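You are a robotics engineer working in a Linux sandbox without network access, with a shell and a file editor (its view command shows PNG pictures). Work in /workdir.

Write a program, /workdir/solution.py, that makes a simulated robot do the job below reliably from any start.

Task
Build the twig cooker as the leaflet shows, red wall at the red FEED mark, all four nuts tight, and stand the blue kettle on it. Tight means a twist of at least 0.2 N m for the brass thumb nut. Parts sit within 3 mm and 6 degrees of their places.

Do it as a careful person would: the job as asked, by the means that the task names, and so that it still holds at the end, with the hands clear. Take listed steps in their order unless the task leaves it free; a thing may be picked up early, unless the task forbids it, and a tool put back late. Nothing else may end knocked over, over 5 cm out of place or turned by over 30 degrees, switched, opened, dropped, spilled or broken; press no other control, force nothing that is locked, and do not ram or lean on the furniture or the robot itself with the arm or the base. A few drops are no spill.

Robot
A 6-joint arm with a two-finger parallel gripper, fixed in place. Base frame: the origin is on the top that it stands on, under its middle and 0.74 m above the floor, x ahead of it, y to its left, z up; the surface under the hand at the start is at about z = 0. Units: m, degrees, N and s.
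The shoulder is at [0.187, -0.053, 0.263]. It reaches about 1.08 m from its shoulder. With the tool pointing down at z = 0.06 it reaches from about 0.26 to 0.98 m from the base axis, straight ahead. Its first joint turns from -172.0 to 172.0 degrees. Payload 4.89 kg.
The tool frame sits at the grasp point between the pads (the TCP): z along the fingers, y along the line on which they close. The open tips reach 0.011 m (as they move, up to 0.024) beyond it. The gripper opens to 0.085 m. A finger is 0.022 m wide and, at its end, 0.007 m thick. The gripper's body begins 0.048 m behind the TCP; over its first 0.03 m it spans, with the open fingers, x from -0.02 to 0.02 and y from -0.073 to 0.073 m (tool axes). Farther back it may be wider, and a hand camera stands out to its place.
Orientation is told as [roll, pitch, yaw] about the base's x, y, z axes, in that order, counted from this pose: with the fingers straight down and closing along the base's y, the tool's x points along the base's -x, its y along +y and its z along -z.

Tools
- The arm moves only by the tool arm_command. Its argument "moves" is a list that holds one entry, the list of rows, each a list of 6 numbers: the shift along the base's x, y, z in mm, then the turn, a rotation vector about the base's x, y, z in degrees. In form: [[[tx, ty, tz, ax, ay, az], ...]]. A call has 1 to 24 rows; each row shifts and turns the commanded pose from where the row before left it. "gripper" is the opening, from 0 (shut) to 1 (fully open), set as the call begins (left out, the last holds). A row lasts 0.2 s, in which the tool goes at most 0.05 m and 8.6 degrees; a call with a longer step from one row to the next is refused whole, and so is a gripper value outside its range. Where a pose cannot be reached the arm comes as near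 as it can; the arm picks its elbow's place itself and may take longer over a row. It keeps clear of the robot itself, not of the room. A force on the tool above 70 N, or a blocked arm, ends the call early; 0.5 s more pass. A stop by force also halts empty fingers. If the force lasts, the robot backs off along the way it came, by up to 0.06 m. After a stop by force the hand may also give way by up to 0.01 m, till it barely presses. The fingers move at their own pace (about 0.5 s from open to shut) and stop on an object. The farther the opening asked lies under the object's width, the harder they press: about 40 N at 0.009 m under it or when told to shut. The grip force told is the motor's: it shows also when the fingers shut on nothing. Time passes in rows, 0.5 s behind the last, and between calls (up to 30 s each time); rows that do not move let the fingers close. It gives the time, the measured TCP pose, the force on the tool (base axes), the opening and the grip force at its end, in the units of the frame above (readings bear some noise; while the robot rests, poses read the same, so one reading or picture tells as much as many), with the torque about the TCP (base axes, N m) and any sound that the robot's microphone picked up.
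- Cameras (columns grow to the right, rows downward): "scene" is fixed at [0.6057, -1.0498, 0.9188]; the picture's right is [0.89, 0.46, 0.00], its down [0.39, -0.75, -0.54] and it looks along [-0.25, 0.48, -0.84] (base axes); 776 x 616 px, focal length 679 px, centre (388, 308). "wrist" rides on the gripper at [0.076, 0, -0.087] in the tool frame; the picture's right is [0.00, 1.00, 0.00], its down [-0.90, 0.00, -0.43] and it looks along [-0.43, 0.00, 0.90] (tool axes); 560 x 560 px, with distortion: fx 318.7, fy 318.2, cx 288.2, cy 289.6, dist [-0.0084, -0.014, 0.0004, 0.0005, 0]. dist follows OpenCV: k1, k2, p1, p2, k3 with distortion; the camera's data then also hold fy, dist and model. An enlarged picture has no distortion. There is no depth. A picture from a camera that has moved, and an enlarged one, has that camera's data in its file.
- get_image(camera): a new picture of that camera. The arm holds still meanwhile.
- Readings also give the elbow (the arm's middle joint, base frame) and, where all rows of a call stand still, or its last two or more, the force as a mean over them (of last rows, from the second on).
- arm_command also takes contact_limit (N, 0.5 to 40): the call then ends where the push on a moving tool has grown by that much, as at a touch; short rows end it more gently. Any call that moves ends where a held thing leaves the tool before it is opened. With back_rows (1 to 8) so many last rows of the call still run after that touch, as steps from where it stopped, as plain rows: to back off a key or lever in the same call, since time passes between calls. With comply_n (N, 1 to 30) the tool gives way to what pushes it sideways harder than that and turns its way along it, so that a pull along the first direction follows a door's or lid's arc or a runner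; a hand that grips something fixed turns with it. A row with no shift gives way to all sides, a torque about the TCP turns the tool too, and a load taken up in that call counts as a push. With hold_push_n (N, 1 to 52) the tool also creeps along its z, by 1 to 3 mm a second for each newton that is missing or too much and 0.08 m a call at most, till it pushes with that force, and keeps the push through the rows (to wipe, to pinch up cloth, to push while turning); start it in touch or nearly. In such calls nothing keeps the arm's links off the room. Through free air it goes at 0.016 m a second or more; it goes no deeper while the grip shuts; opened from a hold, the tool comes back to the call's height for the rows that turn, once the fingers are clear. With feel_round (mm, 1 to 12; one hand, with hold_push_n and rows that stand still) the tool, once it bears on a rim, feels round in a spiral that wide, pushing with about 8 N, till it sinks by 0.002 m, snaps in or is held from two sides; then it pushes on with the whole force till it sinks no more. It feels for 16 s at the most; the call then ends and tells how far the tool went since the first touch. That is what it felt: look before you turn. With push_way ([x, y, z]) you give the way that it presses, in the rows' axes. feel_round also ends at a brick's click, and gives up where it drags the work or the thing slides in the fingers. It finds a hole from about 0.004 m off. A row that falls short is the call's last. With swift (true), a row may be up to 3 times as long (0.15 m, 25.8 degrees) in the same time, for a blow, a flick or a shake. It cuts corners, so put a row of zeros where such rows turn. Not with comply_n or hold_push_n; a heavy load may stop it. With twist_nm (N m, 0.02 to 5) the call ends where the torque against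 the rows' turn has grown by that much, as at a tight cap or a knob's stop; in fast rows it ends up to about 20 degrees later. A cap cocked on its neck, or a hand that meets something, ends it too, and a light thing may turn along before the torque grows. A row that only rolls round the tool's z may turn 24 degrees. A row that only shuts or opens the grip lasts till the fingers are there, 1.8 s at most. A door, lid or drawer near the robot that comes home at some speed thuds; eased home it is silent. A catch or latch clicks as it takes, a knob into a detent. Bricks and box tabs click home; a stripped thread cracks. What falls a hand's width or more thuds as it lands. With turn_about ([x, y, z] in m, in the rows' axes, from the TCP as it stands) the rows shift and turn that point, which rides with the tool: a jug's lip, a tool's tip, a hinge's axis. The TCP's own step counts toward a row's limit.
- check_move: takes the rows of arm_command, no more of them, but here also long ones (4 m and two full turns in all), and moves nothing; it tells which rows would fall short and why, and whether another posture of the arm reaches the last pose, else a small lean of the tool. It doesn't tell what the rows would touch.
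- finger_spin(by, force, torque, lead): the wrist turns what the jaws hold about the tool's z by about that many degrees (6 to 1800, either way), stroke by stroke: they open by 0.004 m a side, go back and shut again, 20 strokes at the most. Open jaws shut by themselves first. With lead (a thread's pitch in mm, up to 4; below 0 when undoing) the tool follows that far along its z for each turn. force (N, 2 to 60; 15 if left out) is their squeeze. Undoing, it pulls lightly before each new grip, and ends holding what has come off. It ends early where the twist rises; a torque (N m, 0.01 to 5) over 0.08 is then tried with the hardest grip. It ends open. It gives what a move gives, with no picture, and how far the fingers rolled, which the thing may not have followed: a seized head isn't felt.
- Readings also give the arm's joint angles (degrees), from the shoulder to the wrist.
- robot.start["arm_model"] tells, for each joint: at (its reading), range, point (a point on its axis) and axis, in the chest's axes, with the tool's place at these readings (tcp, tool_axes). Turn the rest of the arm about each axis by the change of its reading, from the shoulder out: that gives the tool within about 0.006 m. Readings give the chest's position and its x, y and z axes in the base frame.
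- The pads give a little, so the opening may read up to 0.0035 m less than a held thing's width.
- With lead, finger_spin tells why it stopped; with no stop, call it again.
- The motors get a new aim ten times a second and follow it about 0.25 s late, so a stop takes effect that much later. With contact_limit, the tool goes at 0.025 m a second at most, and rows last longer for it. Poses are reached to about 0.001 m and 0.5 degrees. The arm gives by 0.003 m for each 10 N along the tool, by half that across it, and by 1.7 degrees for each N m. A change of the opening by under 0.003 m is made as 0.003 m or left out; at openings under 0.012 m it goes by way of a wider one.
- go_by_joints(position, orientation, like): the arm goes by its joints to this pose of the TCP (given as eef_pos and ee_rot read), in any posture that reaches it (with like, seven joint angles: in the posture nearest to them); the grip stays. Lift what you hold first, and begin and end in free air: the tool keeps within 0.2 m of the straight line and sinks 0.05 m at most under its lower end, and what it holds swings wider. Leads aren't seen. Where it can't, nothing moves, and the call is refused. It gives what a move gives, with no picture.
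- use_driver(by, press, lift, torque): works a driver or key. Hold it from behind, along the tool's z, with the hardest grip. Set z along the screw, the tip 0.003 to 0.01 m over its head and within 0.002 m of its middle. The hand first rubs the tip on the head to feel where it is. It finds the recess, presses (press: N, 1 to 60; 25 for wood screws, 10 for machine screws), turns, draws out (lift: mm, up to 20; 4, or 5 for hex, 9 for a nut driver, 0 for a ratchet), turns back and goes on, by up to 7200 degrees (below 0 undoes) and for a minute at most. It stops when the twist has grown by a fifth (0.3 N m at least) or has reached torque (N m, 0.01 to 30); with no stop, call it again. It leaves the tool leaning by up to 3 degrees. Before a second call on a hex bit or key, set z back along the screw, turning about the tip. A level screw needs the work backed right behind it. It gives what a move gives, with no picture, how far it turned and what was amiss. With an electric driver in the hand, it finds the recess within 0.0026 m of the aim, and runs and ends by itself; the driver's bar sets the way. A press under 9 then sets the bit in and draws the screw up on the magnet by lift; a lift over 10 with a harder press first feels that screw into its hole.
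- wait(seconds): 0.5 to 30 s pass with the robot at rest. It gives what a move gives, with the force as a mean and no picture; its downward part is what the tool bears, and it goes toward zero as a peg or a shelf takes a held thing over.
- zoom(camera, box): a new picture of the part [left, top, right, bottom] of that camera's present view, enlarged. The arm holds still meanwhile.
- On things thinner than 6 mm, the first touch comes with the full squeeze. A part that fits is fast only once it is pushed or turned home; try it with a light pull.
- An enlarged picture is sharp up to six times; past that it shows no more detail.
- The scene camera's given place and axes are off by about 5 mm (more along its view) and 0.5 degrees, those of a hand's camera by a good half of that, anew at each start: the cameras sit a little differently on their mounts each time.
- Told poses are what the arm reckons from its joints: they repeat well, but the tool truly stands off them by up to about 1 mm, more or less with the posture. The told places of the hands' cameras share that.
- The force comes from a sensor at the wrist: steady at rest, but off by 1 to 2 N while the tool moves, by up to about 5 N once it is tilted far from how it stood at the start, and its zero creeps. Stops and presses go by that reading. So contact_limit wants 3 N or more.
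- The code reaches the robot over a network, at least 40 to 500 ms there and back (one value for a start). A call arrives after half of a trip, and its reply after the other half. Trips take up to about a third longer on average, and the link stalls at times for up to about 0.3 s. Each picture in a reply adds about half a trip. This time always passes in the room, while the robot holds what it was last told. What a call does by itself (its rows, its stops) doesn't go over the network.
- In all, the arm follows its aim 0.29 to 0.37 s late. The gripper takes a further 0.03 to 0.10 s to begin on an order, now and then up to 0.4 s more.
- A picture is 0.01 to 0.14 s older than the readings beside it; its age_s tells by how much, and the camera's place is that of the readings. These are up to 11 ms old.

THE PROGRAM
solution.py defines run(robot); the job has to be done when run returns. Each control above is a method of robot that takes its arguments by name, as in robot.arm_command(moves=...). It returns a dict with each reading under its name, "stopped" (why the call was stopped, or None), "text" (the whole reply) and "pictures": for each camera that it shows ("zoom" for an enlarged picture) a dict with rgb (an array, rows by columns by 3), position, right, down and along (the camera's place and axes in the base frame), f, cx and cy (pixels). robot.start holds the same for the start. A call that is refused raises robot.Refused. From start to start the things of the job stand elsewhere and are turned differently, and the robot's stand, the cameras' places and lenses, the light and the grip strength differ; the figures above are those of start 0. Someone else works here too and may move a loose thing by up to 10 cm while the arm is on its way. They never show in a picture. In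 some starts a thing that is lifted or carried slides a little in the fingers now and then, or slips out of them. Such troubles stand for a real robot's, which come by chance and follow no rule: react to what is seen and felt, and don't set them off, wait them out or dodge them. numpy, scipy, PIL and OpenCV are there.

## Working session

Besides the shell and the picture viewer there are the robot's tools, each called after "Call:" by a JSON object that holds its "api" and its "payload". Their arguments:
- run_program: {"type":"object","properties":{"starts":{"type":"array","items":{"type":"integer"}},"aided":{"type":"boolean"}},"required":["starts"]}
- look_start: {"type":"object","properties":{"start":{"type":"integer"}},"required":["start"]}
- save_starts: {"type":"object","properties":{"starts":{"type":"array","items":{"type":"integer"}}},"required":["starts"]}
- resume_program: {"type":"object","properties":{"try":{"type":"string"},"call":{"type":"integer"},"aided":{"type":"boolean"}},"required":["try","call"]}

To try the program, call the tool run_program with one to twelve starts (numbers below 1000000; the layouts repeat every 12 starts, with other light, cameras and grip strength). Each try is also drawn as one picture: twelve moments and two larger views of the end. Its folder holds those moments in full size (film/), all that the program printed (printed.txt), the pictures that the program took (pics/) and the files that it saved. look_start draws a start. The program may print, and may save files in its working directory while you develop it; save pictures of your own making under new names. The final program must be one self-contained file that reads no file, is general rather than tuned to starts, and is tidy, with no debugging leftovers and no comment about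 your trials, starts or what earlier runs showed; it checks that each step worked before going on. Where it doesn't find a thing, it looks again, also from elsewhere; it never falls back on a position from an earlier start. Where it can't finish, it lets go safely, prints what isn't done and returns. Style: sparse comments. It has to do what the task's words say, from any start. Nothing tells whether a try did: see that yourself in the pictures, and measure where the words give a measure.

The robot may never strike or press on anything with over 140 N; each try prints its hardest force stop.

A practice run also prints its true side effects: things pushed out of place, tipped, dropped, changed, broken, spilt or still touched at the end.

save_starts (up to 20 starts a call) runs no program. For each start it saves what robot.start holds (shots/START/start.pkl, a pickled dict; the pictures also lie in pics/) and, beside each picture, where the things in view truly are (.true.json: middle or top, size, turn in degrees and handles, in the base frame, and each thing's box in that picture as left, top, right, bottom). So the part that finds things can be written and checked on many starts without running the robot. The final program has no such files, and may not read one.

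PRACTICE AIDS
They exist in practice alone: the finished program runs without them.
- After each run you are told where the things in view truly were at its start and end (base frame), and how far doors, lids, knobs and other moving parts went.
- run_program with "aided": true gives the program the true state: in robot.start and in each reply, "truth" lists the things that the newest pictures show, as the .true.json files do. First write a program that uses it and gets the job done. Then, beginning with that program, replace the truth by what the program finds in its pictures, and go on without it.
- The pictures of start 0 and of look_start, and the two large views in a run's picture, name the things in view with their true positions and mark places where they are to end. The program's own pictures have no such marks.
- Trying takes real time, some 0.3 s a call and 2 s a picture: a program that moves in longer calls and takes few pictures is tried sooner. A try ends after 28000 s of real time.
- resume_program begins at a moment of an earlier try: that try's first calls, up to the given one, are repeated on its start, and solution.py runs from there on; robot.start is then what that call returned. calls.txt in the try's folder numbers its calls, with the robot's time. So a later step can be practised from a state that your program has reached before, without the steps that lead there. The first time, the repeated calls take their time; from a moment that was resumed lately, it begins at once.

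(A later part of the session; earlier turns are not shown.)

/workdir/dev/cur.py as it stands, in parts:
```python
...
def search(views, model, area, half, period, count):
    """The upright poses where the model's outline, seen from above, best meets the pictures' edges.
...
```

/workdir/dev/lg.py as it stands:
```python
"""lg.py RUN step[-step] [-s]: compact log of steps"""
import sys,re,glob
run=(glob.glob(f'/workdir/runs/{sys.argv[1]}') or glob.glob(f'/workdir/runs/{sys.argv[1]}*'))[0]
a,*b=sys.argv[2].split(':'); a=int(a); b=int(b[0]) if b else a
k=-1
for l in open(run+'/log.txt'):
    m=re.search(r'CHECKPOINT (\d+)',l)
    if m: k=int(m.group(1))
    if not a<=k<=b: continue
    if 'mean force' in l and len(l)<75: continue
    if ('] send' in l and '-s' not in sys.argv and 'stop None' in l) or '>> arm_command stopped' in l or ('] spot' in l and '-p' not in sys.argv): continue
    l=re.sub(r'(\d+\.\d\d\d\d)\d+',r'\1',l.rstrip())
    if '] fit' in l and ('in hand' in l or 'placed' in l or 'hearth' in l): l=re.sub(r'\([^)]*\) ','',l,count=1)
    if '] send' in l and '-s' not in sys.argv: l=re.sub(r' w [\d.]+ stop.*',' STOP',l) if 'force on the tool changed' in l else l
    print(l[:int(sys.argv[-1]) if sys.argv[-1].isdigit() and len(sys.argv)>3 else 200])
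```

```bash
cd /workdir; for s in 140 141 142 143 146 150; do echo "== $s"; python dev/lg.py 023_start$s 11:14 400 | grep "DROPPED\|examined\|fit fallen_nut.*None\|fit nut_edges.*None\|plan nut.*) (.*\(-90\|90\|180\)\|TROUBLE the arm" | python -c "
import sys,re
prev=None
for l in sys.stdin:
    if 'DROPPED' in l: print('\n DROP',end=' ')
    elif 'examined' in l:
        if l.strip().endswith('[]') and prev!='[]': print('none',end=' ')
        prev=l.strip()[-2:]
    elif ' None shot' in l:
        m=re.search(r'\(([-\d.]+) ([-\d.]+) ([-\d.]+) \| ([-\d.]+) ([-\d.]+) ([-\d.]+)\) None shot (\d+)',l); v=[round(float(x)) for x in m.groups()]
        print(f'<{v[0]},{v[1]},{v[2]} r{v[3]} p{v[4]} y{v[5]} #{v[6]}>',end=' ')
    elif 'plan' in l:
        m=re.search(r'nut ([\d.]+) \(.*\| ([-\d. ]+)\) \(([-\d.]+) ([-\d.]+) ([-\d.]+)',l)
        if abs(float(m.group(3)))!=65: print(f'=>c{float(m.group(1)):.0f}({float(m.group(3)):.0f},{float(m.group(4)):.0f},{float(m.group(5)):.0f})',end=' ')
    else: print('STOP',end=' ')
" | cut -c1-520; echo; done
```

```text
== 140

 DROP <487,-441,13 r180 p-87 y-91 #105> 
 DROP <462,-629,18 r179 p1 y1 #128> =>c19(431,-350,2) <432,-353,0 r0 p0 y180 #150> 
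 DROP <385,-311,18 r-179 p0 y9 #157> =>c64(431,-339,14) <436,-341,13 r180 p-89 y-91 #163> <431,-352,0 r0 p0 y-170 #169> =>c79(431,-339,14) <432,-341,12 r-180 p-88 y-90 #191> <431,-352,0 r0 p0 y180 #197> 
 DROP <398,-309,17 r180 p0 y9 #204> =>c64(431,-339,14) <437,-341,12 r-180 p-89 y-90 #210> STOP none <349,-367,13 r0 p-89 y34 #223> <348,-367,12 r0 p-90 y33 #227> <348,-367,13 r0 p-90 y33 #231> <348,-368,12 r0 p-90 y34 #235> <349,-367,12 r0 p-89 y33 #239> <348,-367,12 r0 p-89 y33 #243> <348,-367,12 r0 p-90 y34 #247> 

== 141

 DROP <398,-434,5 r1 p-47 y43 #112> 
 DROP none STOP <470,-637,1 r0 p0 y180 #141> <450,-343,1 r0 p0 y180 #163> 
 DROP <482,-396,18 r179 p0 y12 #170> =>c64(449,-331,14) <457,-333,13 r0 p-90 y90 #176> =>c18(449,-342,2) <450,-344,0 r0 p0 y-160 #182> <495,-641,13 r180 p-89 y-75 #205> <495,-641,13 r180 p-89 y-75 #209> <495,-641,13 r180 p-88 y-75 #213> <494,-641,14 r-180 p-89 y-74 #217> <494,-641,14 r-180 p-89 y-75 #221> <494,-641,13 r180 p-89 y-74 #225> <494,-641,13 r180 p-89 y-75 #229> <494,-641,13 r180 p-89 y-75 #233> <494,-641,14 r180 p-89 y-74 #237> <494,-641,14 r180 p-89 y-75 #241> <495,-641,13 r180 p-89 y-75 #245> <494,-641

== 142

 DROP <516,-473,0 r0 p0 y-160 #105> 
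 DROP none 
 DROP <518,-569,18 r180 p0 y101 #152> =>c64(466,-336,14) <466,-338,11 r180 p-89 y-60 #158> =>c18(420,-312,2) <419,-312,0 r0 p0 y-170 #164> none 

== 143

 DROP <476,-463,18 r180 p0 y59 #113> 
 DROP <433,-481,18 r-180 p-1 y100 #137> =>c80(474,-347,14) <471,-350,12 r180 p-90 y-61 #159> =>c18(479,-357,2) <479,-358,0 r0 p0 y-170 #165> 
 DROP <525,-408,18 r179 p0 y10 #172> =>c64(439,-303,14) <441,-303,13 r180 p-89 y-90 #178> <438,-315,0 r0 p0 y-180 #184> =>c63(501,-411,14) <502,-409,12 r-180 p-87 y-60 #206> <506,-421,0 r0 p0 y-170 #212> 
 DROP <521,-468,18 r180 p0 y2 #219> =>c63(501,-411,14) <500,-412,12 r-180 p-88 y-60 #225> <506,-420,0 r0 p0 y-180 #231> 

== 146
<372,-486,0 r0 p0 y-170 #104> 
 DROP none 
 DROP <552,-535,18 r179 p0 y60 #139> =>c64(825,-454,14) <822,-450,13 r0 p-88 y-149 #161> <822,-450,12 r0 p-90 y-149 #165> <822,-450,12 r0 p-90 y-150 #169> <822,-450,12 r0 p-90 y-148 #173> <822,-450,12 r0 p-90 y-149 #177> <822,-450,12 r0 p-90 y-149 #181> <822,-450,12 r0 p-89 y-149 #185> <822,-450,13 r0 p-90 y-150 #189> <822,-450,12 r0 p-89 y-149 #193> <822,-450,12 r0 p-89 y-148 #197> <822,-450,12 r0 p-89 y-149 #201> 

== 150

 DROP none 
 DROP <494,-572,4 r0 p-46 y78 #130> <454,-312,0 r0 p0 y-160 #152> 
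 DROP <446,-307,5 r0 p-49 y-54 #159> STOP none <475,-618,17 r180 p0 y11 #174> =>c66(454,-300,14) <454,-301,13 r180 p-89 y-89 #180> =>c18(416,-129,2) <416,-132,0 r0 p0 y-160 #186> none 
```

```bash
cd /workdir && ls && ls src dev && wc -l src/*.py && cat mk.py
```

```text
dev
mk.py
mont.py
pics
runs
shots
solution.py
src
src_v1
src_v2
src_v3
start0
v
dev:
base0.py
c1.py
crop.py
cur.py
e1.py
e2.py
e3.py
e4.py
e5.py
ed.py
f1.py
fix0.npy
h_break.py
h_drop.py
h_nut.py
h_pw.py
h_shift.py
inj.py
lg.py
m1.py
m2.py
m3.py
m4.py
m5.py
m6.py
m7.py
m8.py
m9.py
main.py
ov.py
sh.py
sm.py
sol_012.py
st.py
t1.py
t10.py
t11.py
t2.py
t3.py
t4.py
t5.py
t6.py
t7.py
t8.py
t9.py
u1.py
v0.py

src:
a_geo.py
b_models.py
c_search.py
c_vision.py
d_arm.py
dev.py
e_parts.py
e_z_job.py
z_run.py
  106 src/a_geo.py
  213 src/b_models.py
   54 src/c_search.py
  102 src/c_vision.py
  185 src/d_arm.py
   74 src/dev.py
   98 src/e_parts.py
  519 src/e_z_job.py
   14 src/z_run.py
 1365 total
"""mk.py LAST [RUN K]: development build; HACK=name adds dev/h_name.py"""
import sys,glob,pickle,base64,os
src=''.join(open(f).read() for f in ['src/a_geo.py','src/dev.py','src/b_models.py','src/c_vision.py','src/c_search.py','src/d_arm.py']+sorted(glob.glob('src/e_*.py')))
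open('dev/cur.py','w').write(src)
if len(sys.argv)>1:
    res=None
    if len(sys.argv)>2:
        run=glob.glob(f'runs/{sys.argv[2]}*')[0]; k=int(sys.argv[3]); b=pickle.load(open(run+'/states.pkl','rb'))[k]
        res=(k,base64.b64encode(b).decode()); print(run,'call',pickle.loads(b)['call'])
    hack=open(f"dev/h_{os.environ['HACK']}.py").read() if 'HACK' in os.environ else ''
    open('solution.py','w').write(src+f'RESUME, LAST = {res!r}, {sys.argv[1]}\n'+open('dev/main.py').read()+hack)
```

```bash
cd /workdir && cat src/e_parts.py
```

```text
@dataclass(eq=False)
class Part:
    name: str
    count: int
    edges: object       # outline where it waits
    held: object        # outline in the fingers and in its place
    rest: float         # height of its underside where it waits
    period: float       # turn that leaves it looking the same
    boxes: np.ndarray
    width: float        # between the pads
    grasps: list
    unseen: float = 0   # how far it may slide in the fingers without the camera telling
    holder: tuple = ()  # boxes of what it waits in
    fallen: object = None  # outline when it has fallen over
    lies: tuple = ()    # its poses over a spot of the table after a fall
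    alike: tuple = ()   # turns that leave it lying the same
    turning: tuple = ()  # grasps that turn it up again

    def between(self, width):
        return abs(width - self.width) < 0.0015 + self.width / 8

    def points(self, T):
        return apply(T, filled(self.boxes))

    def middle(self, T):
        return apply(T, self.boxes[0].mean(0))

    def covers(self, T, point):
        low, high = self.boxes[0]
        return (abs(apply(inv(T), point) - (low + high) / 2) < np.maximum((high - low) / 2, (0.015, 0.015, 0.1))).all()

    def outline(self, T):
        return self.fallen if has_fallen(T) else self.edges


def grasps(spots, z, depth, leans=(0, 10, -10, 20, -20), rolls=(0,)):
    """Tool poses in a part's frame with the point (x, y, z) that deep between the pads; spots hold x, y and yaw."""
    return [pose(x, y, z, yaw, 0, roll) @ pose(pitch=-lean) @ DOWN @ pose(z=depth - 0.024)
            for x, y, yaw in spots for lean in leans for roll in rolls]


def across(step, x=0.0):
    return [(x, 0, yaw) for yaw in range(0, 360, step)]


def along_rim(radius, bearings):
    return [(radius * np.cos(np.radians(a)), radius * np.sin(np.radians(a)), a + side) for a in bearings for side in (90, -90)]


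POST = Part('post', 4, post_edges, held_post_edges, 0.012, 90, block(0.01, 0.01, 0, 0.1), 0.02,
            grasps(across(90), 0.085, 0.016, (0, 8, -8, 16, -16, 22, 28, 34, 40)),
            holder=np.r_[block(0.025, 0.025, -0.012, 0), block(0.003, 0.003, 0, 0.028)], fallen=fallen_post_edges,
            lies=[pose(z=z, pitch=-90) @ pose(z=-0.05) for z in (0.01, 0.022)] + [pose(), pose(z=0.012)],
            alike=[pose(), pose(z=0.1, roll=180)],
            turning=(grasps(across(180), 0.08, 0.001, (45, -45, 52, -52, 58, -58))
                     + grasps(across(180), 0.05, 0.004, (75, -75, 90, -90))))
PAN = Part('ash pan', 1, pan_edges, pan_rim_edges, 0, 10, block(0.055, 0.055, 0, 0.024), 0.003,
           grasps(along_rim(0.056, range(0, 360, 15)), 0.016, 0.009, (0, 12, -12)))
GRATE = Part('grate', 1, grate_edges, grate_edges, 0, 180, np.r_[block(0.055, 0.055, 0, 0.009), block(0.014, 0.014, 0.009, 0.027)],
             0.028, grasps(across(15), 0.02, 0.007))
WALL = Part('vented wall', 3, wall_edges, held_wall_edges, 0.01, 180, block(0.058, 0.001, 0, 0.099), 0.002,
            grasps(across(180), 0.085, 0.014, (0, 10, -10, 20, -20, 30, -30)), 0.025,
            holder=block(0.05, 0.025, -0.01, 0.021), fallen=fallen_wall_edges,
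            lies=[pose(z=0.072, roll=34) @ pose(z=-0.0495), pose(z=0.01)])
FEED_WALL = Part('feed wall', 1, feed_wall_edges, held_wall_edges, 0.01, 180, WALL.boxes, 0.002, WALL.grasps, 0.025, WALL.holder)
PLATE = Part('top plate', 1, plate_edges, near_plate_edges, 0, 90, np.r_[block(0.078, 0.078, 0, 0.003), block(0.044, 0.044, 0.003, 0.019)],
             0.0055, grasps(along_rim(0.0438, range(45, 360, 90)), 0.012, 0.007, (0, 10, -10)))
UPSIDE_DOWN = pose(z=0.018, pitch=180)
NUT = Part('nut', 4, nut_edges, nut_edges, 0, 10, block(0.012, 0.012, 0, 0.0175), 0.025,
           grasps(across(15), 0.012, 0.007, (0,)) + grasps(across(30), 0.012, 0.005, (14, -14)) + grasps(across(30), 0.012, 0.002, (28, -28)),
           fallen=fallen_nut_edges,
           lies=[pose(z=0.012, pitch=-90) @ pose(z=-0.011), pose(z=0.0048, pitch=-53), UPSIDE_DOWN, pose(), pose(z=0.01)],
           alike=[pose(yaw=yaw) for yaw in range(0, 180, 30)],
           turning=(grasps(across(180), 0.013, 0.002, (28, -28, 38, -38, 45, -45, 52, -52))
                    + [G @ pose(0.01) for G in grasps(across(180), 0.014, 0.003, (123,))]))
LOW_BAR = Part('bar with its notch up', 1, bar_edges, held_bar_edges, 0.01, 180, block(0.06, 0.0015, 0, 0.024), 0.003,
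               grasps(across(180), 0.018, 0.006, (0, 10, -10)), 0.013, block(0.05, 0.025, -0.01, 0.008))
TOP_BAR = Part('bar with its notch down', 1, bar_edges, held_bar_edges, 0.01, 180, LOW_BAR.boxes, 0.003,
               grasps([(-0.021, 0, 180), (0.021, 0, 0)], 0.018, 0.006, (0, 10, -10)), 0.013, LOW_BAR.holder)
KETTLE = Part('kettle', 1, kettle_edges, kettle_edges, 0, 360,
              np.r_[block(0.05, 0.05, 0, 0.06), block(0.045, 0.007, 0.06, 0.119), block(0.012, 0.007, 0.03, 0.062, 0.062)],
              0.014, grasps(across(180), 0.112, 0.016, (0, 10, -10, 20, -20, 30, -30), (0, 12, -12, 24, -24)))
BARS = (TOP_BAR, LOW_BAR)
KINDS = [(POST,), (PAN,), (GRATE,), (FEED_WALL,), (WALL,), (PLATE,), (NUT,), BARS, (KETTLE,)]
PARTS = [part for kind in KINDS for part in kind]

HEARTH_BOXES = np.vstack([block(0.088, 0.099, 0, FLOOR, y=-0.011)] + [block(0.003, 0.003, FLOOR, ROD_TOP, x, y) for x, y in RODS])
STAND = block(0.05, 0.215, 0.068, 0.102, 0.102)  # the front of the robot's own stand

# The leaflet's steps: the part, its place in the hearth's frame (x, y, z, yaw), and how far over that it starts to go in.
STEPS = ([(POST, (x, y, FLOOR, 0), ROD_TOP - FLOOR) for x, y in RODS]
         + [(PAN, (0, 0, FLOOR, 0), 0), (GRATE, (0, 0, FLOOR + 0.018, 0), 0.007)]
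         + [(WALL, (x, y, FLOOR, yaw), 0.1) for x, y, yaw in ((0, ROD, 0), (-ROD, 0, 90), (ROD, 0, 90))]
         + [(FEED_WALL, (0, -ROD, FLOOR, 0), 0.1), (PLATE, (0, 0, POST_TOP, 0), ROD_TOP - POST_TOP)]
         + [(NUT, (x, y, PLATE_TOP, 0), ROD_TOP - PLATE_TOP) for x, y in RODS]
         + [(LOW_BAR, (0, 0, 0.1225, 0), 0.008), (TOP_BAR, (0, 0, 0.1225, 90), 0.024), (KETTLE, (0, 0, 0.1465, 0), 0)])
```

```bash
cd /workdir && sed -n 1,420p src/e_z_job.py
```

```text
# How far a pose may be off: x, y, z in metres, then the turns about them in degrees.
ON_TABLE = (0.005, 0.005, 0.0005, 0.01, 0.01, 3)
TUMBLED = (0.004, 0.004, 0.004, 6, 6, 0.01)
IN_PLACE = (0.0015, 0.0015, 0.002, 0.3, 0.3, 1.5)
IN_HAND = (0.0015, 0.0006, 0.002, 1, 1.5, 0.3)
SHEET_IN_HAND = (0.0001, 0.0006, 0.005, 0.4, 0.01, 0.3)
SEEN = 0.5  # share of an outline that has to be met
TABLE = (0.65, 0.5)  # how far from the hearth things are sought
LEAFLET = 0.2  # how far behind the hearth's middle the leaflet may begin
CRAMPED = 1000  # cost of a pose in which the hand may touch something
THREAD, PITCH, SWING = 0.006, 0.001, 165  # a nut's way on its thread, its pitch, and half a stroke of the wrist


class Job:
    def __init__(self, robot):
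        self.robot, self.arm = robot, Arm(robot)
        self.hearth = self.rack = None
        self.loose, self.built = [], []   # parts with their poses: in the base frame, and in the hearth's
        self.part = self.hold = None      # what the fingers hold, and its pose in the tool frame
        self.origin = self.place = None   # where that was taken, and where in the hearth's frame it goes
        self.tried = []                   # the grasps of this step so far
        self.seen = []                    # the parts as they were first found

    def count(self, part):
        return sum(p is part for p, _ in self.built)

    def waiting(self, part):
        return [T for p, T in self.loose if p is part]

    def forget(self, part):
        self.loose = [(p, T) for p, T in self.loose if p is not part]

    def strike(self, P):
        self.loose = [(p, T) for p, T in self.loose if T is not P]

    # Finding things

    def past_cooker(self, view, parts=PARTS):
        for part, place in self.built:
            if part in parts:
                view = view.past(self.hearth @ place, part.boxes)
        return view.past(self.arm.at @ self.hold, self.part.boxes) if self.part else view

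    def landmarks(self):
        """The outline by which the cooker is known at this stage, and the parts that may hide it."""
        if self.count(TOP_BAR):
            return screwed_edges, BARS
        return (closed_edges, (NUT, LOW_BAR)) if self.count(PLATE) else (hearth_edges, PARTS)

    def spot_hearth(self):
        """Finds the hearth from afar, with a hint from the scene camera where its last place is no help."""
        arm, H = self.arm, self.hearth
        model, period = (self.landmarks()[0], 90) if self.count(PLATE) else (base_edges, 360)
        for tries, last in enumerate((0, 70, -70, 0, 110, -110)):
            if self.hearth is None or tries > 2:
                scene = View(self.robot.get_image(camera='scene')['pictures']['scene'])
                H = search([scene], base_edges, np.eye(4), (1, 1), 360, 1)[0][0]
            arm.travel(arm.sight(H[:3, 3] + UP * 0.04, 0.48 if self.part else 0.42, last), 0.38)
            view = self.past_cooker(arm.look(), ())
            T, share = fit([view], model, search([view], model, H, (0.15, 0.15), period, 1)[0][0], ON_TABLE, 0.006)
            tag(model.__name__, T, share, 'spot hearth')  # DEV
            if share > SEEN:
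                self.hearth = T
                return
        raise Trouble('the hearth is not to be found')

    def measure_hearth(self):
        """Measures the bare hearth from several sides, and with it how the hand's camera sits."""
        arm, side = self.arm, np.sign(posture(self.arm.at)[2]) or 1
        self.spot_hearth()
        views, H = [], self.hearth
        for last, distance, tip in ((0, 0.42, 0), (100, 0.3, 0), (100, 0.27, 20), (0, 0.25, 0), (-100, 0.27, 20), (-100, 0.33, -15)):
            arm.travel(arm.sight(H[:3, 3] + UP * 0.04, distance, last * side, tip), 0)
            views.append(arm.look(apply(H, filled(HEARTH_BOXES * 1.2, 1))))
        H, share, mount = fit(views, hearth_edges, H, (0.01, 0.01, 0.001, 0.05, 0.05, 3), 0.008, np.eye(4))
        tag('hearth', H, share, show(mount))  # DEV
        if share < 0.75:
            raise Trouble('the views of the hearth do not agree')
        self.hearth, arm.mount = H, mount

    def refit_hearth(self):
        """Whether the hearth is still about where it was; follows it if it has crept."""
        model, hiding = self.landmarks()
        view = self.past_cooker(self.arm.look(), hiding)
        if len(view.outline(model, self.hearth)) < 12:
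            return True
        H, share = fit([view], model, self.hearth, (0.0015, 0.0015, 0.0002, 0.01, 0.01, 0.5), 0.003)
        tag(model.__name__, H, share, 'hearth ' + show(inv(self.hearth) @ H))  # DEV
        if share > SEEN:
            self.hearth = H
        return share > SEEN

    def spot(self, views, part, area, half, period, count, lies=None):
        """The best places of a part in these pictures, as it waits or as it may lie."""
        area, found, kept = pose(*area[:2, 3], 0, yaw_of(area)), [], []
        for A in lies or [pose(z=part.rest)]:
            model = posed(part.outline(A), A)
            for T, score in search(views, model, area, half, period, count + 4 + self.count(part)):
                T, share = fit(views, model, T, ON_TABLE, 0.006)
                T, share = fit(views, part.fallen, T @ A, TUMBLED, 0.005) if has_fallen(A) else (T @ A, share)
                leans = has_fallen(A) and part is WALL and share > 0.72  # its top edge alone would pass for an upright wall
                found.append((share + score / 2 + leans, share, T))
        for _, share, T in sorted(found, key=lambda f: -f[0]):
            log('spot', part.name, show(T), round(share, 2), round(_, 2))  # DEV
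            taken = any(p.covers(A, part.middle(T)) for p, A in self.loose + [(part, A) for A in kept])
            if share > 0.65 and norm(part.middle(T)[:2] - self.hearth[:2, 3]) > 0.095 and not taken:
                kept.append(T)
        return kept[:count]

    def tour(self, sights, height, points=None):
        """Pictures from those of the sights that the arm can reach."""
        views = []
        for sight in sights:
            try:
                T = self.arm.sight(*sight)
            except Trouble:
                continue
            self.arm.travel(T, height)
            views.append(self.past_cooker(self.arm.look(points)))
        return views

    def survey(self, y, distance):
        """Finds all the parts that wait to be fitted."""
        self.loose = []
        views = self.tour([(apply(self.hearth, (x, y, 0)), distance) for x in (0.38, 0.15, -0.15, -0.38)], 0.3)
        for kind in KINDS:
            wanted, found = [p for p in kind for _ in range(p.count - self.count(p))], []
            if wanted and self.rack is not None and kind in ((WALL,), BARS):
                found = self.spot(views, kind[0], self.rack, (0.008, 0.3), 8, len(wanted))
            if len(found) < len(wanted):
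                found = max(found, self.spot(views, kind[0], self.hearth, TABLE, kind[0].period, len(wanted)), key=len)
            if found and kind[0] is FEED_WALL:
                self.rack = found[0]
            self.loose += zip(wanted, found)
        self.seen = max(self.seen, list(self.loose), key=len)
        return views

    def examine(self, part, P):
        """Looks closely round P, from three sides, for a part that may have fallen."""
        middle, side = part.middle(P), np.sign(posture(self.arm.at)[2]) or 1
        self.strike(P)
        if apply(inv(self.hearth), middle)[1] > LEAFLET:
            return False
        views = self.tour([(middle, 0.35, last * side, 10) for last in (100, 0, -100)], 0.26,
                          middle + filled(block(0.08, 0.08, -0.01, 0.03), 1))
        found = self.spot(views, part, pose(*middle), (0.07, 0.07), 360, 1, part.lies)
        log('NOTE examined', part.name, [round(tilt_of(T)) for T in found])  # DEV
        [tag(part.outline(T).__name__, T) for T in found]  # DEV
        self.loose += [(part, T) for T in found]
        return bool(found)

    def nearest(self, part):
        """The next part of that kind. A leaning wall comes first, other fallen parts come last."""
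        if part.lies and self.origin is not None:
            self.examine(part, self.origin)
        for y, distance in ((-0.07, 0.47), (-0.2, 0.4), (0.1, 0.44)):
            if not self.waiting(part):
                views = self.survey(y, distance)
                if part.lies and len(self.waiting(part)) < part.count - self.count(part):
                    any(self.examine(part, T) for T in self.spot(views, part, self.hearth, TABLE, 360, 3, part.lies))
        if not self.waiting(part):
            raise Trouble(f'the {part.name} is not to be found')
        return min(self.waiting(part), key=lambda T: (has_fallen(T) != (part is WALL), norm(T[:2, 3])))

    def recheck(self, part, spread, slack=0):
        """Looks whether the part that is to be taken is still there, and just where. A sheet may be off lengthwise by slack."""
        P, flat = self.origin, pose(*part.middle(self.origin))
        view = self.arm.look(None if has_fallen(P) else np.vstack([part.points(P @ pose(x)) for x in (-slack, slack)]))
        in_cooker = apart(P, self.hearth) < 0.1 and not part.unseen
        model = posed(part.held if in_cooker and not has_fallen(P) else part.outline(P), inv(flat) @ P)
        T, share = fit([view], model, flat, spread, 1.3 * spread[0])
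        if slack and share < 0.95:
            fits = [fit([view], model, moved(T, P[:3, 0] * x), spread, 0.006) for x in np.linspace(-slack, slack, 9)]
            T, share = max(fits, key=lambda f: f[1] * len(view.outline(model, f[0])) - 100 * apart(f[0], T))
        tag(part.outline(P).__name__, T @ inv(flat) @ P, share)  # DEV
        flipped = part is NUT and not has_fallen(P) and fit([view], part.fallen, P @ UPSIDE_DOWN, spread, 0.006)[1] > share - 0.2
        if share < SEEN or flipped:
            self.forget(part)
            raise Trouble(f'the {part.name} is not where it was')
        self.strike(P)
        self.origin = T @ inv(flat) @ P
        self.loose.append((part, self.origin))
        return view

    def refit_hold(self):
        """Measures how the part sits in the fingers, where it may have slid down; gives how far it has moved."""
        part, old, tool = self.part, self.hold, self.arm.at
        view = self.arm.look(np.vstack([part.points(moved(tool @ old, -UP * sink)) for sink in (0, 0.025)]))

        def best(starts):
            fits = [fit([view], posed(part.held, old), T, SHEET_IN_HAND if part.unseen else IN_HAND) for T in starts]
            return max(fits, key=lambda f: f[1] - 3 * norm((f[0] - tool)[:3, 3]) - 0.01 * norm(turn_between(tool, f[0])))

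        slid = [moved(tool, -UP * sink) for sink in np.arange(0, 0.026, 0.012 if part.unseen else 0.004)]
        T, share = best([T @ pose(y=y) for T in slid for y in (0, 0.001, -0.001)])
        if share < 0.7 and not part.unseen:
            log('first', share, show(inv(tool) @ T))  # DEV
            T, share = best([T @ pose(x, pitch=pitch) for T in [T] + slid[:5] for x in (0, 0.004, -0.004) for pitch in (0, 4, -4, 8, -8)])
        hold = inv(tool) @ T @ old
        if part.unseen:
            hold[[0, 2], 3] = old[[0, 2], 3]
        tag(part.held.__name__, tool @ hold, share, 'in hand ' + show(inv(tool) @ T))  # DEV
        if share < SEEN:
            raise Trouble(f'the {part.name} is not in the fingers as it should be')
        self.hold = hold
        return norm((hold - old)[:3, 3])

    # Taking and carrying

    def cooker(self):
        return np.vstack([apply(self.hearth, filled(HEARTH_BOXES))] + [p.points(self.hearth @ T) for p, T in self.built])

    def obstacles(self, part, P):
        """Points that fill all that stands round the part at P."""
        holders = [apply(T, filled(p.holder)) for p, T in self.seen if len(p.holder) and (has_fallen(P) or not len(part.holder))]
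        return np.vstack([self.cooker(), filled(STAND)] + holders + [p.points(T) for p, T in self.loose if T is not P])

    def effort(self, part, tool, points, margin):
        """What it costs to bring the open hand there, by its lean, its lack of room and the twist of the wrist."""
        opening, joints = part.width + 0.016, wrist_joints(tool)
        if tool[2, 2] > -0.45 or not (in_reach(tool) and in_reach(moved(tool, UP * 0.14))):
            return np.inf
        if apply(tool, filled(hand_boxes(opening), 1))[:, 2].min() < 0 or joints[:, 2].min() < 0.08:
            return np.inf
        room = min(clearance(tool, opening, points), norm(points - joints[:, None], axis=2).min() - 0.07)
        _, y, z = apply(inv(self.hearth), joints).T
        behind = np.minimum(y - LEAFLET - 0.15 * z, 0.4 - z).max()
        return ((1 + tool[2, 2]) * 30 + max(0, margin - room) * 2000 + CRAMPED * (room < 0) + max(0, behind) * 200
                + abs(posture(tool)[2]) / 200)

    def picks(self, part, P, grasps):
        """The grasps that the arm can bring to the part at P, each with its cost."""
        around = self.obstacles(part, self.origin)
        for G in grasps:
            again = sum(apart(T, P @ G) < 0.005 and norm(turn_between(T, P @ G)) < 12 for T in self.tried)
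            cost = self.effort(part, P @ G, around, 0.012) + 10 * again
            if cost < np.inf:
                yield cost, G

    def best(self, part, options, limit=np.inf):
        cost, *choice = min(options, key=lambda option: option[0], default=[np.inf])
        if cost >= limit:
            self.forget(part)
            raise Trouble(f'the {part.name} is out of reach')
        log('plan', part.name, round(cost, 2), *map(show, choice))  # DEV
        return choice

    def plan(self, part, P, places):
        """The grasp, and the one of the equal places, that the arm reaches with most room and least lean."""
        cooker = self.cooker()
        return self.best(part, [(cost + self.effort(part, self.hearth @ place @ G, cooker, 0.008), G, place)
                                for cost, G in self.picks(part, P, part.grasps) for place in places])

    def safe_height(self, T):
        """The height of the tool, turned like T, at which hand and load pass over everything."""
        points, top = filled(hand_boxes(self.arm.width), 1), 0.175 if self.count(LOW_BAR) else 0.16
        if self.part:
            points = np.vstack([points, self.part.points(self.hold @ pose(z=-self.part.unseen))])
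        return top - min((points @ A[2, :3]).min() for A in (T, self.arm.at))

    def hover(self, part, T):
        self.tried.append(T)
        height = max(self.safe_height(T), T[2, 3] + 0.04)
        self.arm.travel(moved(T, UP * (height - T[2, 3])), height, gripper=(part.width + 0.016) / 0.085)

    def grasp(self, part, G):
        arm = self.arm
        arm.go(moved(self.origin @ G, UP * 0.03), 0.005, contact_limit=6)
        self.recheck(part, ON_TABLE)
        arm.go(self.origin @ G, 0.005, contact_limit=6)
        self.recheck(part, (0.002, 0.002, 0.0005, 0.01, 0.01, 1))
        arm.grip(0)
        if not part.between(arm.width):
            raise Trouble(f'the fingers missed the {part.name}')
        log('hold vs nominal', show(inv(arm.at) @ self.origin @ G), 'grip', arm.reply['gripper_force'], arm.width)  # DEV
        self.strike(self.origin)
        del self.tried[-1]
        self.part, self.hold = part, inv(G)
        self.hold[[0, 2], 3] = (inv(arm.at) @ self.origin)[[0, 2], 3]
        self.lift()

    def take(self, part, places):
        self.place = None
        self.origin = self.nearest(part)
        if has_fallen(self.origin):
            (self.stand_up if part is WALL else self.turn_up)(part)
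            raise Trouble(f'the {part.name} had fallen over')
        G, self.place = self.plan(part, self.origin, places)
        self.hover(part, self.origin @ G)
        view = self.recheck(part, ON_TABLE, 0.032 if part.unseen else 0)
        if part is LOW_BAR and not notch_up(view, self.origin):
            self.loose = [(BARS[p is TOP_BAR] if p in BARS else p, T) for p, T in self.loose]
            raise Trouble('this is the other bar')
        self.grasp(part, G)
        self.refit_hold()

    def lift(self):
        """Lifts the part, first drawing it out if it stands under the robot's stand."""
        points = self.part.points(self.origin)
        out = STAND[0, 1, 0] + 0.012 - points[abs(points[:, 1]) < STAND[0, 1, 1] + 0.01, 0].min(initial=1)
        if out > 0:
            self.arm.move(UP * 0.004, 0.002)
            self.arm.move((out, 0, 0), 0.005)
            self.origin = moved(self.origin, (out, 0, 0))
        self.arm.move(UP * 0.04, 0.005)

    def let_go(self, part):
        arm = self.arm
        arm.grip(part.width + 0.016)
        self.part = None
        arm.go(moved(arm.at, UP * max(0.06, self.safe_height(arm.at) - arm.at[2, 3])))

    def set_down(self, P):
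        arm, part = self.arm, self.part
        T = moved(P @ inv(self.hold), UP * (0.025 + part.unseen))
        arm.travel(T, self.safe_height(T))
        arm.shift(-UP * (0.03 + part.unseen), 0.001, contact_limit=4)
        self.origin = P
        self.let_go(part)

    # Fallen parts

    def free_spots(self, around):
        """Roomy spots of the table, between places where things have stood."""
        places = np.array([p.middle(T)[:2] for p, T in self.seen] + [self.hearth[:2, 3]])
        spots, kept = (places[:, None] + places).reshape(-1, 2) / 2, []
        room = KDTree(around[:, :2]).query(spots)[0]
        for i in np.argsort(-room):
            if room[i] > 0.03 and all(norm(spots[i] - other) > 0.06 for other in kept):
                kept.append(spots[i])
        return kept[:6]

    def turn_up(self, part):
        """Sets a fallen part down on a free spot, as near upright as one grasp can turn it."""
        around = self.obstacles(part, self.origin)
        tree = KDTree(around)
        goals = [pose(*spot, 0.002, yaw) @ A for spot in self.free_spots(around) for yaw in range(0, 360, 30) for A in (pose(), part.lies[0])]
        goals = [T for T in goals if tree.query(part.points(T))[0].min() > 0.02]
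        picks = [(cost, G, A) for A in part.alike for cost, G in self.picks(part, self.origin @ A, part.turning)]
        options = [(cost + self.effort(part, T @ G, around, 0.02) + tilt_of(T) / 2, A @ G, T @ inv(A))
                   for cost, G, A in sorted(picks, key=lambda pick: pick[0])[:16] for T in goals]
        G, goal = self.best(part, options, CRAMPED)
        self.hover(part, self.origin @ G)
        self.grasp(part, G)
        self.set_down(goal)

    def stand_up(self, part):
        """Sweeps a leaning wall upright by its top edge, so that it drops back into its slot."""
        arm, P, edge = self.arm, self.origin, (0, 0, 0.099)
        lean, upright = np.degrees(np.arctan2(P[2, 1], P[2, 2])), pose(*P[:3, 3], yaw_of(P))
        T = upright @ self.best(part, self.picks(part, upright, part.grasps))[0]
        tips = apply(T, [(0.011, 0, 0.024), (-0.011, 0, 0.024)])
        T = moved(T, UP * (apply(upright, edge)[2] - 0.006 - tips[:, 2].min()))
        path = [moved(T, apply(upright @ pose(roll=lean * k), edge) - apply(upright, edge)) for k in np.linspace(1, -0.04, 7)]
        self.hover(part, path[0])
        arm.go(path[0], 0.005, contact_limit=6)
        for T in path:
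            arm.go(moved(T, upright[:3, 1] * np.sign(lean) * 0.008), 0.005, contact_limit=8)
            arm.look()  # DEV
        self.strike(P)
        self.origin = upright
        self.let_go(part)

    # Placing

    def tool_for(self, above):
        return moved(self.hearth @ self.place @ inv(self.hold), UP * above)

    def above(self):
        return (self.arm.at @ self.hold - self.hearth @ self.place)[2, 3]

    def aim(self, entry):
        arm, over = self.arm, entry + 0.005 + self.part.unseen
        for tries in range(2):
            if tries:
                self.spot_hearth()
            T = self.tool_for(over + 0.025)
            arm.travel(T, self.safe_height(T))
            self.refit_hold()
            if self.refit_hearth():
                break
        if self.part is NUT:
            view = self.past_cooker(arm.look(apply(self.hearth @ self.place, filled(block(0.02, 0.02, 0, 0.05), 1))), [NUT])
            H, share = fit([view], rod_edges, self.hearth, (0.001, 0.001, 0.0002, 0.01, 0.01, 0.01), 0.002)
            tag('rod_edges', H, share, 'hearth ' + show(inv(self.hearth) @ H))  # DEV
            self.hearth = H if share > SEEN else self.hearth
        for _ in range(2):
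            arm.line_up(self.tool_for(over), self.hold[:3, 3], 0.0003)
            if self.refit_hold() < 0.0012:
                break

    def lower(self, entry):
        """Lowers the part till it bears, feeling for the way in where it meets a rim. Tells whether it is surely home."""
        arm, part = self.arm, self.part
        seat = THREAD if part is NUT else 0
        stopped = arm.shift(-UP * (self.above() - max(entry - 0.008, seat)), 0.0008, contact_limit=4)
        for tries in range(3):
            if not stopped and self.above() > seat + 0.008 + part.unseen:
                stopped = arm.shift(-UP * (self.above() - seat - 0.004 - part.unseen), 0.004, contact_limit=8)
            stopped = stopped or arm.shift(-UP * (self.above() - seat + 0.008), 0.001, contact_limit=6)
            log('bottom', show(inv(self.hearth) @ arm.at @ self.hold))  # DEV
            if not part.between(arm.width):
                raise Trouble(f'the {part.name} has left the fingers')
            if self.above() > seat + 0.0025 and not part.unseen:
                self.refit_hold()
            if self.above() < seat + 0.0025 + (0.002 if part in BARS else part.unseen) or tries == 2:
                break
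            arm.send([np.zeros(6)] * 3, hold_push_n=6, feel_round=2 if part.unseen else 3, push_way=[0, 0, -1])
            if norm(turn_between(arm.at, self.tool_for(0))) > 4:
                raise Trouble(f'the {part.name} has turned the hand')
            stopped = None
        if self.above() > seat + 0.0025 + part.unseen:
            raise Trouble(f'the {part.name} does not go in')
        return self.above() < seat + 0.0025

    def inspect(self, part, sure):
        """Where the part sits and whether that is its place. In doubt, it turns the camera to other sides."""
        arm, place, views = self.arm, self.hearth @ self.place, []
        model, middle = part.edges if part.unseen else part.held, (0, 0, part.boxes[0, 1, 2])
        seat, way = THREAD if part is NUT else 0, -np.sign(posture(arm.at)[2] + 1e-6)
```

```bash
cd /workdir && sed -n 420,520p src/e_z_job.py; cat src/z_run.py; cat dev/main.py; cat dev/inj.py; cat dev/h_nut.py
```

```text
        seat, way = THREAD if part is NUT else 0, -np.sign(posture(arm.at)[2] + 1e-6)
        for tries in range(3):
            if tries:
                arm.roll(70 * way, pace=8)
            views.append(self.past_cooker(arm.look(part.points(place))))
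            starts = [moved(place, UP * (seat + up)) for up in ((0, 0.005, -0.005, 0.01) if tries else (0,))]
            T, share = max((fit(views, model, T, IN_PLACE) for T in starts), key=lambda f: f[1] - 10 * abs((f[0] - starts[0])[2, 3]))
            off = apply(T, middle) - apply(starts[0], middle)
            tag(model.__name__, T, share, 'placed ' + show(inv(place) @ T))  # DEV
            good = share > SEEN and norm(off[:2]) < 0.0025 and off[2] < 0.0035
            if good and (sure or tries):
                break
            log('NOTE second look')  # DEV
        return T if share > SEEN else None, good

    def screw(self, N):
        """Runs the nut down in strokes of the wrist, then tightens it."""
        arm, seat, opening = self.arm, self.hearth @ self.place, (NUT.width + 0.011) / 0.085
        T = pose(*N[:3, 3], yaw_of(arm.at)) @ NUT.grasps[0]
        arm.go(moved(T, UP * 0.03), gripper=opening)
        arm.go(T, 0.005, contact_limit=6)
        for _ in range(12):
            arm.roll(-SWING - posture(arm.at)[2], gripper=opening)
            N, share = fit([arm.look(NUT.points(N))], nut_edges, N, (0.002, 0.002, 0.003, 0.01, 0.01, 0.01))
            tag('nut_edges', N, share, 'placed ' + show(inv(self.hearth) @ N) + ' tool ' + show(inv(arm.at) @ N))  # DEV
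            if share < SEEN or apart(N, seat) > 0.004:
                raise Trouble('the nut is not on its rod')
            off = (N @ NUT.grasps[0] - arm.at)[:3, 3]
            stopped = arm.roll(2 * SWING, first=off * 0.7, sink=PITCH * SWING / 180, gripper=0, twist_nm=0.22)
            if stopped and N[2, 3] < seat[2, 3] + 0.002:
                break
        if N[2, 3] > seat[2, 3] + 0.002:
            raise Trouble('the nut does not run down')
        for twist, pace in ((0.3, 4), (0.3, 10), (0.25, 10), (0.22, 10)):
            arm.roll(-60 - posture(arm.at)[2], gripper=opening)
            if 'torque grew' in (arm.roll(60, pace=pace, gripper=0, twist_nm=twist) or ''):
                self.let_go(NUT)
                return
        raise Trouble('the nut does not come tight')

    def accept(self, part, sure):
        """Checks the part in its place, and screws it down if it is a nut."""
        T, good = self.inspect(part, sure)
        self.strike(self.origin)
        if not good:
            self.forget(part)
            self.place = None
            if T is not None:
                self.loose, self.origin = self.loose + [(part, T)], None
            raise Trouble(f'the {part.name} is not in its place')
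        if part is NUT:
            self.screw(T)
        self.built.append((part, self.place))

    def install(self, part, place, entry):
        if self.part is None and self.place is not None and apart(self.arm.at, self.hearth @ self.place) < 0.08:
            return self.accept(part, False)
        if self.part and self.place is None:
            self.set_down(self.origin)
        if self.part is None:
            self.take(part, [pose(*place) @ pose(yaw=turn) for turn in np.arange(0, 360, max(part.period, 30))])
        self.aim(entry)
        sure = self.lower(entry)
        self.let_go(part)
        self.accept(part, sure)

    # When a step does not work

    def back_off(self):
        arm = self.arm
        if self.part and not self.part.between(arm.width):
            self.loose.append((self.part, self.origin))
            self.part = None
        if not self.part and arm.reply['gripper_force'] > 5:
            arm.grip(arm.width + 0.016)
        arm.shift(UP * max(0.02, self.safe_height(arm.at) - arm.at[2, 3]), 0.01)

    def persist(self, action, *arguments):
        self.origin, self.place, self.tried = None, None, []
        for left in range(11, -1, -1):
            try:
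                return action(*arguments)
            except (Trouble, self.robot.Refused) as trouble:
                log('TROUBLE', trouble)  # DEV
                print(f'{trouble}; trying again' if left else trouble)
                self.back_off()
                self.arm.look()  # DEV
                log('truth', [(t['name'], t['centre'], t['yaw'], t['tilt']) for t in TRUTH if t['tilt'] or arguments and arguments[0].name.split()[-1] in t['name']])  # DEV
                if len(self.tried) == 2 and not self.part:
                    self.loose = []
        raise Trouble('giving up')

    def withdraw(self):
        """Sets down what is still held where it was taken, and takes the hand clear."""
        arm = self.arm
        if self.part:
            self.set_down(self.origin)
        arm.shift(UP * max(0, 0.38 - arm.at[2, 3]), 0.03)


def run(robot):
    job = Job(robot)
    try:
        job.arm.rise(0.38)
        job.persist(job.measure_hearth)
        for step in STEPS:
            job.persist(job.install, *step)
        print('The cooker is built and the kettle stands on it.')
    except (Trouble, robot.Refused) as trouble:
        print(f'{trouble}. Not done:', ', '.join(part.name for part, _, _ in STEPS[len(job.built):]))
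    try:
        job.withdraw()
    except (Trouble, robot.Refused) as trouble:
        print(f'Could not withdraw: {trouble}')
def run(robot):
    import traceback
    robot = Counted(robot)
    try:
        job = Job(robot)
        first = 0
        if RESUME:
            first, s = RESUME[0], pickle.loads(base64.b64decode(RESUME[1]))
            by = {p.name: p for p in PARTS}
            CALLS[0], job.arm.mount, job.hearth = s['call'], s['mount'], s['hearth']
            job.rack = s.get('rack')
            job.seen = [(by[n], T) for n, T in s.get('seen', [])]
            job.loose, job.built = ([(by[n], T) for n, T in s[k]] for k in ('loose', 'built'))
        else:
            job.arm.rise(0.38)
            job.persist(job.measure_hearth)
        HACK(job)
        for k in range(first, LAST):
            checkpoint(job, k)
            job.persist(job.install, *STEPS[k])
        checkpoint(job, LAST)
        AFTER(job)
    except Exception:
        log(traceback.format_exc())
        print(traceback.format_exc()[-120:])
    try:
        job.withdraw()
        job.arm.look()
        log('END', show(job.hearth), [(t['name'], t['centre'], t['yaw'], t['tilt']) for t in TRUTH])
    except Exception:
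        log(traceback.format_exc())
    dump()


def HACK(job):
    pass


def AFTER(job):
    pass




def HACK(job):
    """Lets chosen parts fall once, just after they are lifted."""
    arm, real, done = job.arm, job.refit_hold, set()
    rng = np.random.default_rng(int(abs(job.robot.start['eef_pos'][0]) * 1e4) + int(job.arm.reply['time_s'] * 100))

    def refit():
        k, part = len(job.built), job.part
        if k in DROPS and k not in done:
            done.add(k)
            way, up = np.zeros(3), rng.uniform(0.02, 0.1)
            if part is POST:
                a = rng.uniform(0, 2 * np.pi)
                way, up = np.array([np.cos(a), np.sin(a), 0]) * rng.uniform(0.012, 0.04), 0.09
            if part is WALL:
                near = [T for p, T in job.loose if p in (WALL, FEED_WALL) and apart(T, job.origin) < 0.06]
                if near:
                    way, up = (near[0] - job.origin)[:3, 3] * 0.04, rng.uniform(0.01, 0.06)
            if part is NUT:
                up = rng.uniform(0.05, 0.11)
            arm.shift(UP * up, 0.03)
            arm.shift(way, 0.03)
            if part is NUT:
                arm.go(arm.at @ pose(pitch=rng.uniform(-25, 25)))
            arm.send([(0, 0, 20, 0, 0, 0)] * 3, gripper=(part.width + 0.004) / 0.085)
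            arm.grip(0)
            log('NOTE DROPPED')
            raise Trouble('dropped')
        return real()
    job.refit_hold = refit
DROPS = {11, 12, 13, 14}


def HACK(job):
    """Lets chosen parts fall once, just after they are lifted."""
    arm, real, done = job.arm, job.refit_hold, set()
    rng = np.random.default_rng(int(abs(job.robot.start['eef_pos'][0]) * 1e4) + int(job.arm.reply['time_s'] * 100))

    def refit():
        k, part = len(job.built), job.part
        if k in DROPS and k not in done:
            done.add(k)
            way, up = np.zeros(3), rng.uniform(0.02, 0.1)
            if part is POST:
                a = rng.uniform(0, 2 * np.pi)
                way, up = np.array([np.cos(a), np.sin(a), 0]) * rng.uniform(0.012, 0.04), 0.09
            if part is WALL:
                near = [T for p, T in job.loose if p in (WALL, FEED_WALL) and apart(T, job.origin) < 0.06]
                if near:
                    way, up = (near[0] - job.origin)[:3, 3] * 0.04, rng.uniform(0.01, 0.06)
            if part is NUT:
                up = rng.uniform(0.05, 0.11)
            arm.shift(UP * up, 0.03)
            arm.shift(way, 0.03)
            if part is NUT:
                arm.go(arm.at @ pose(pitch=rng.uniform(-25, 25)))
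            arm.send([(0, 0, 20, 0, 0, 0)] * 3, gripper=(part.width + 0.004) / 0.085)
            arm.grip(0)
            log('NOTE DROPPED')
            raise Trouble('dropped')
        return real()
    job.refit_hold = refit
```

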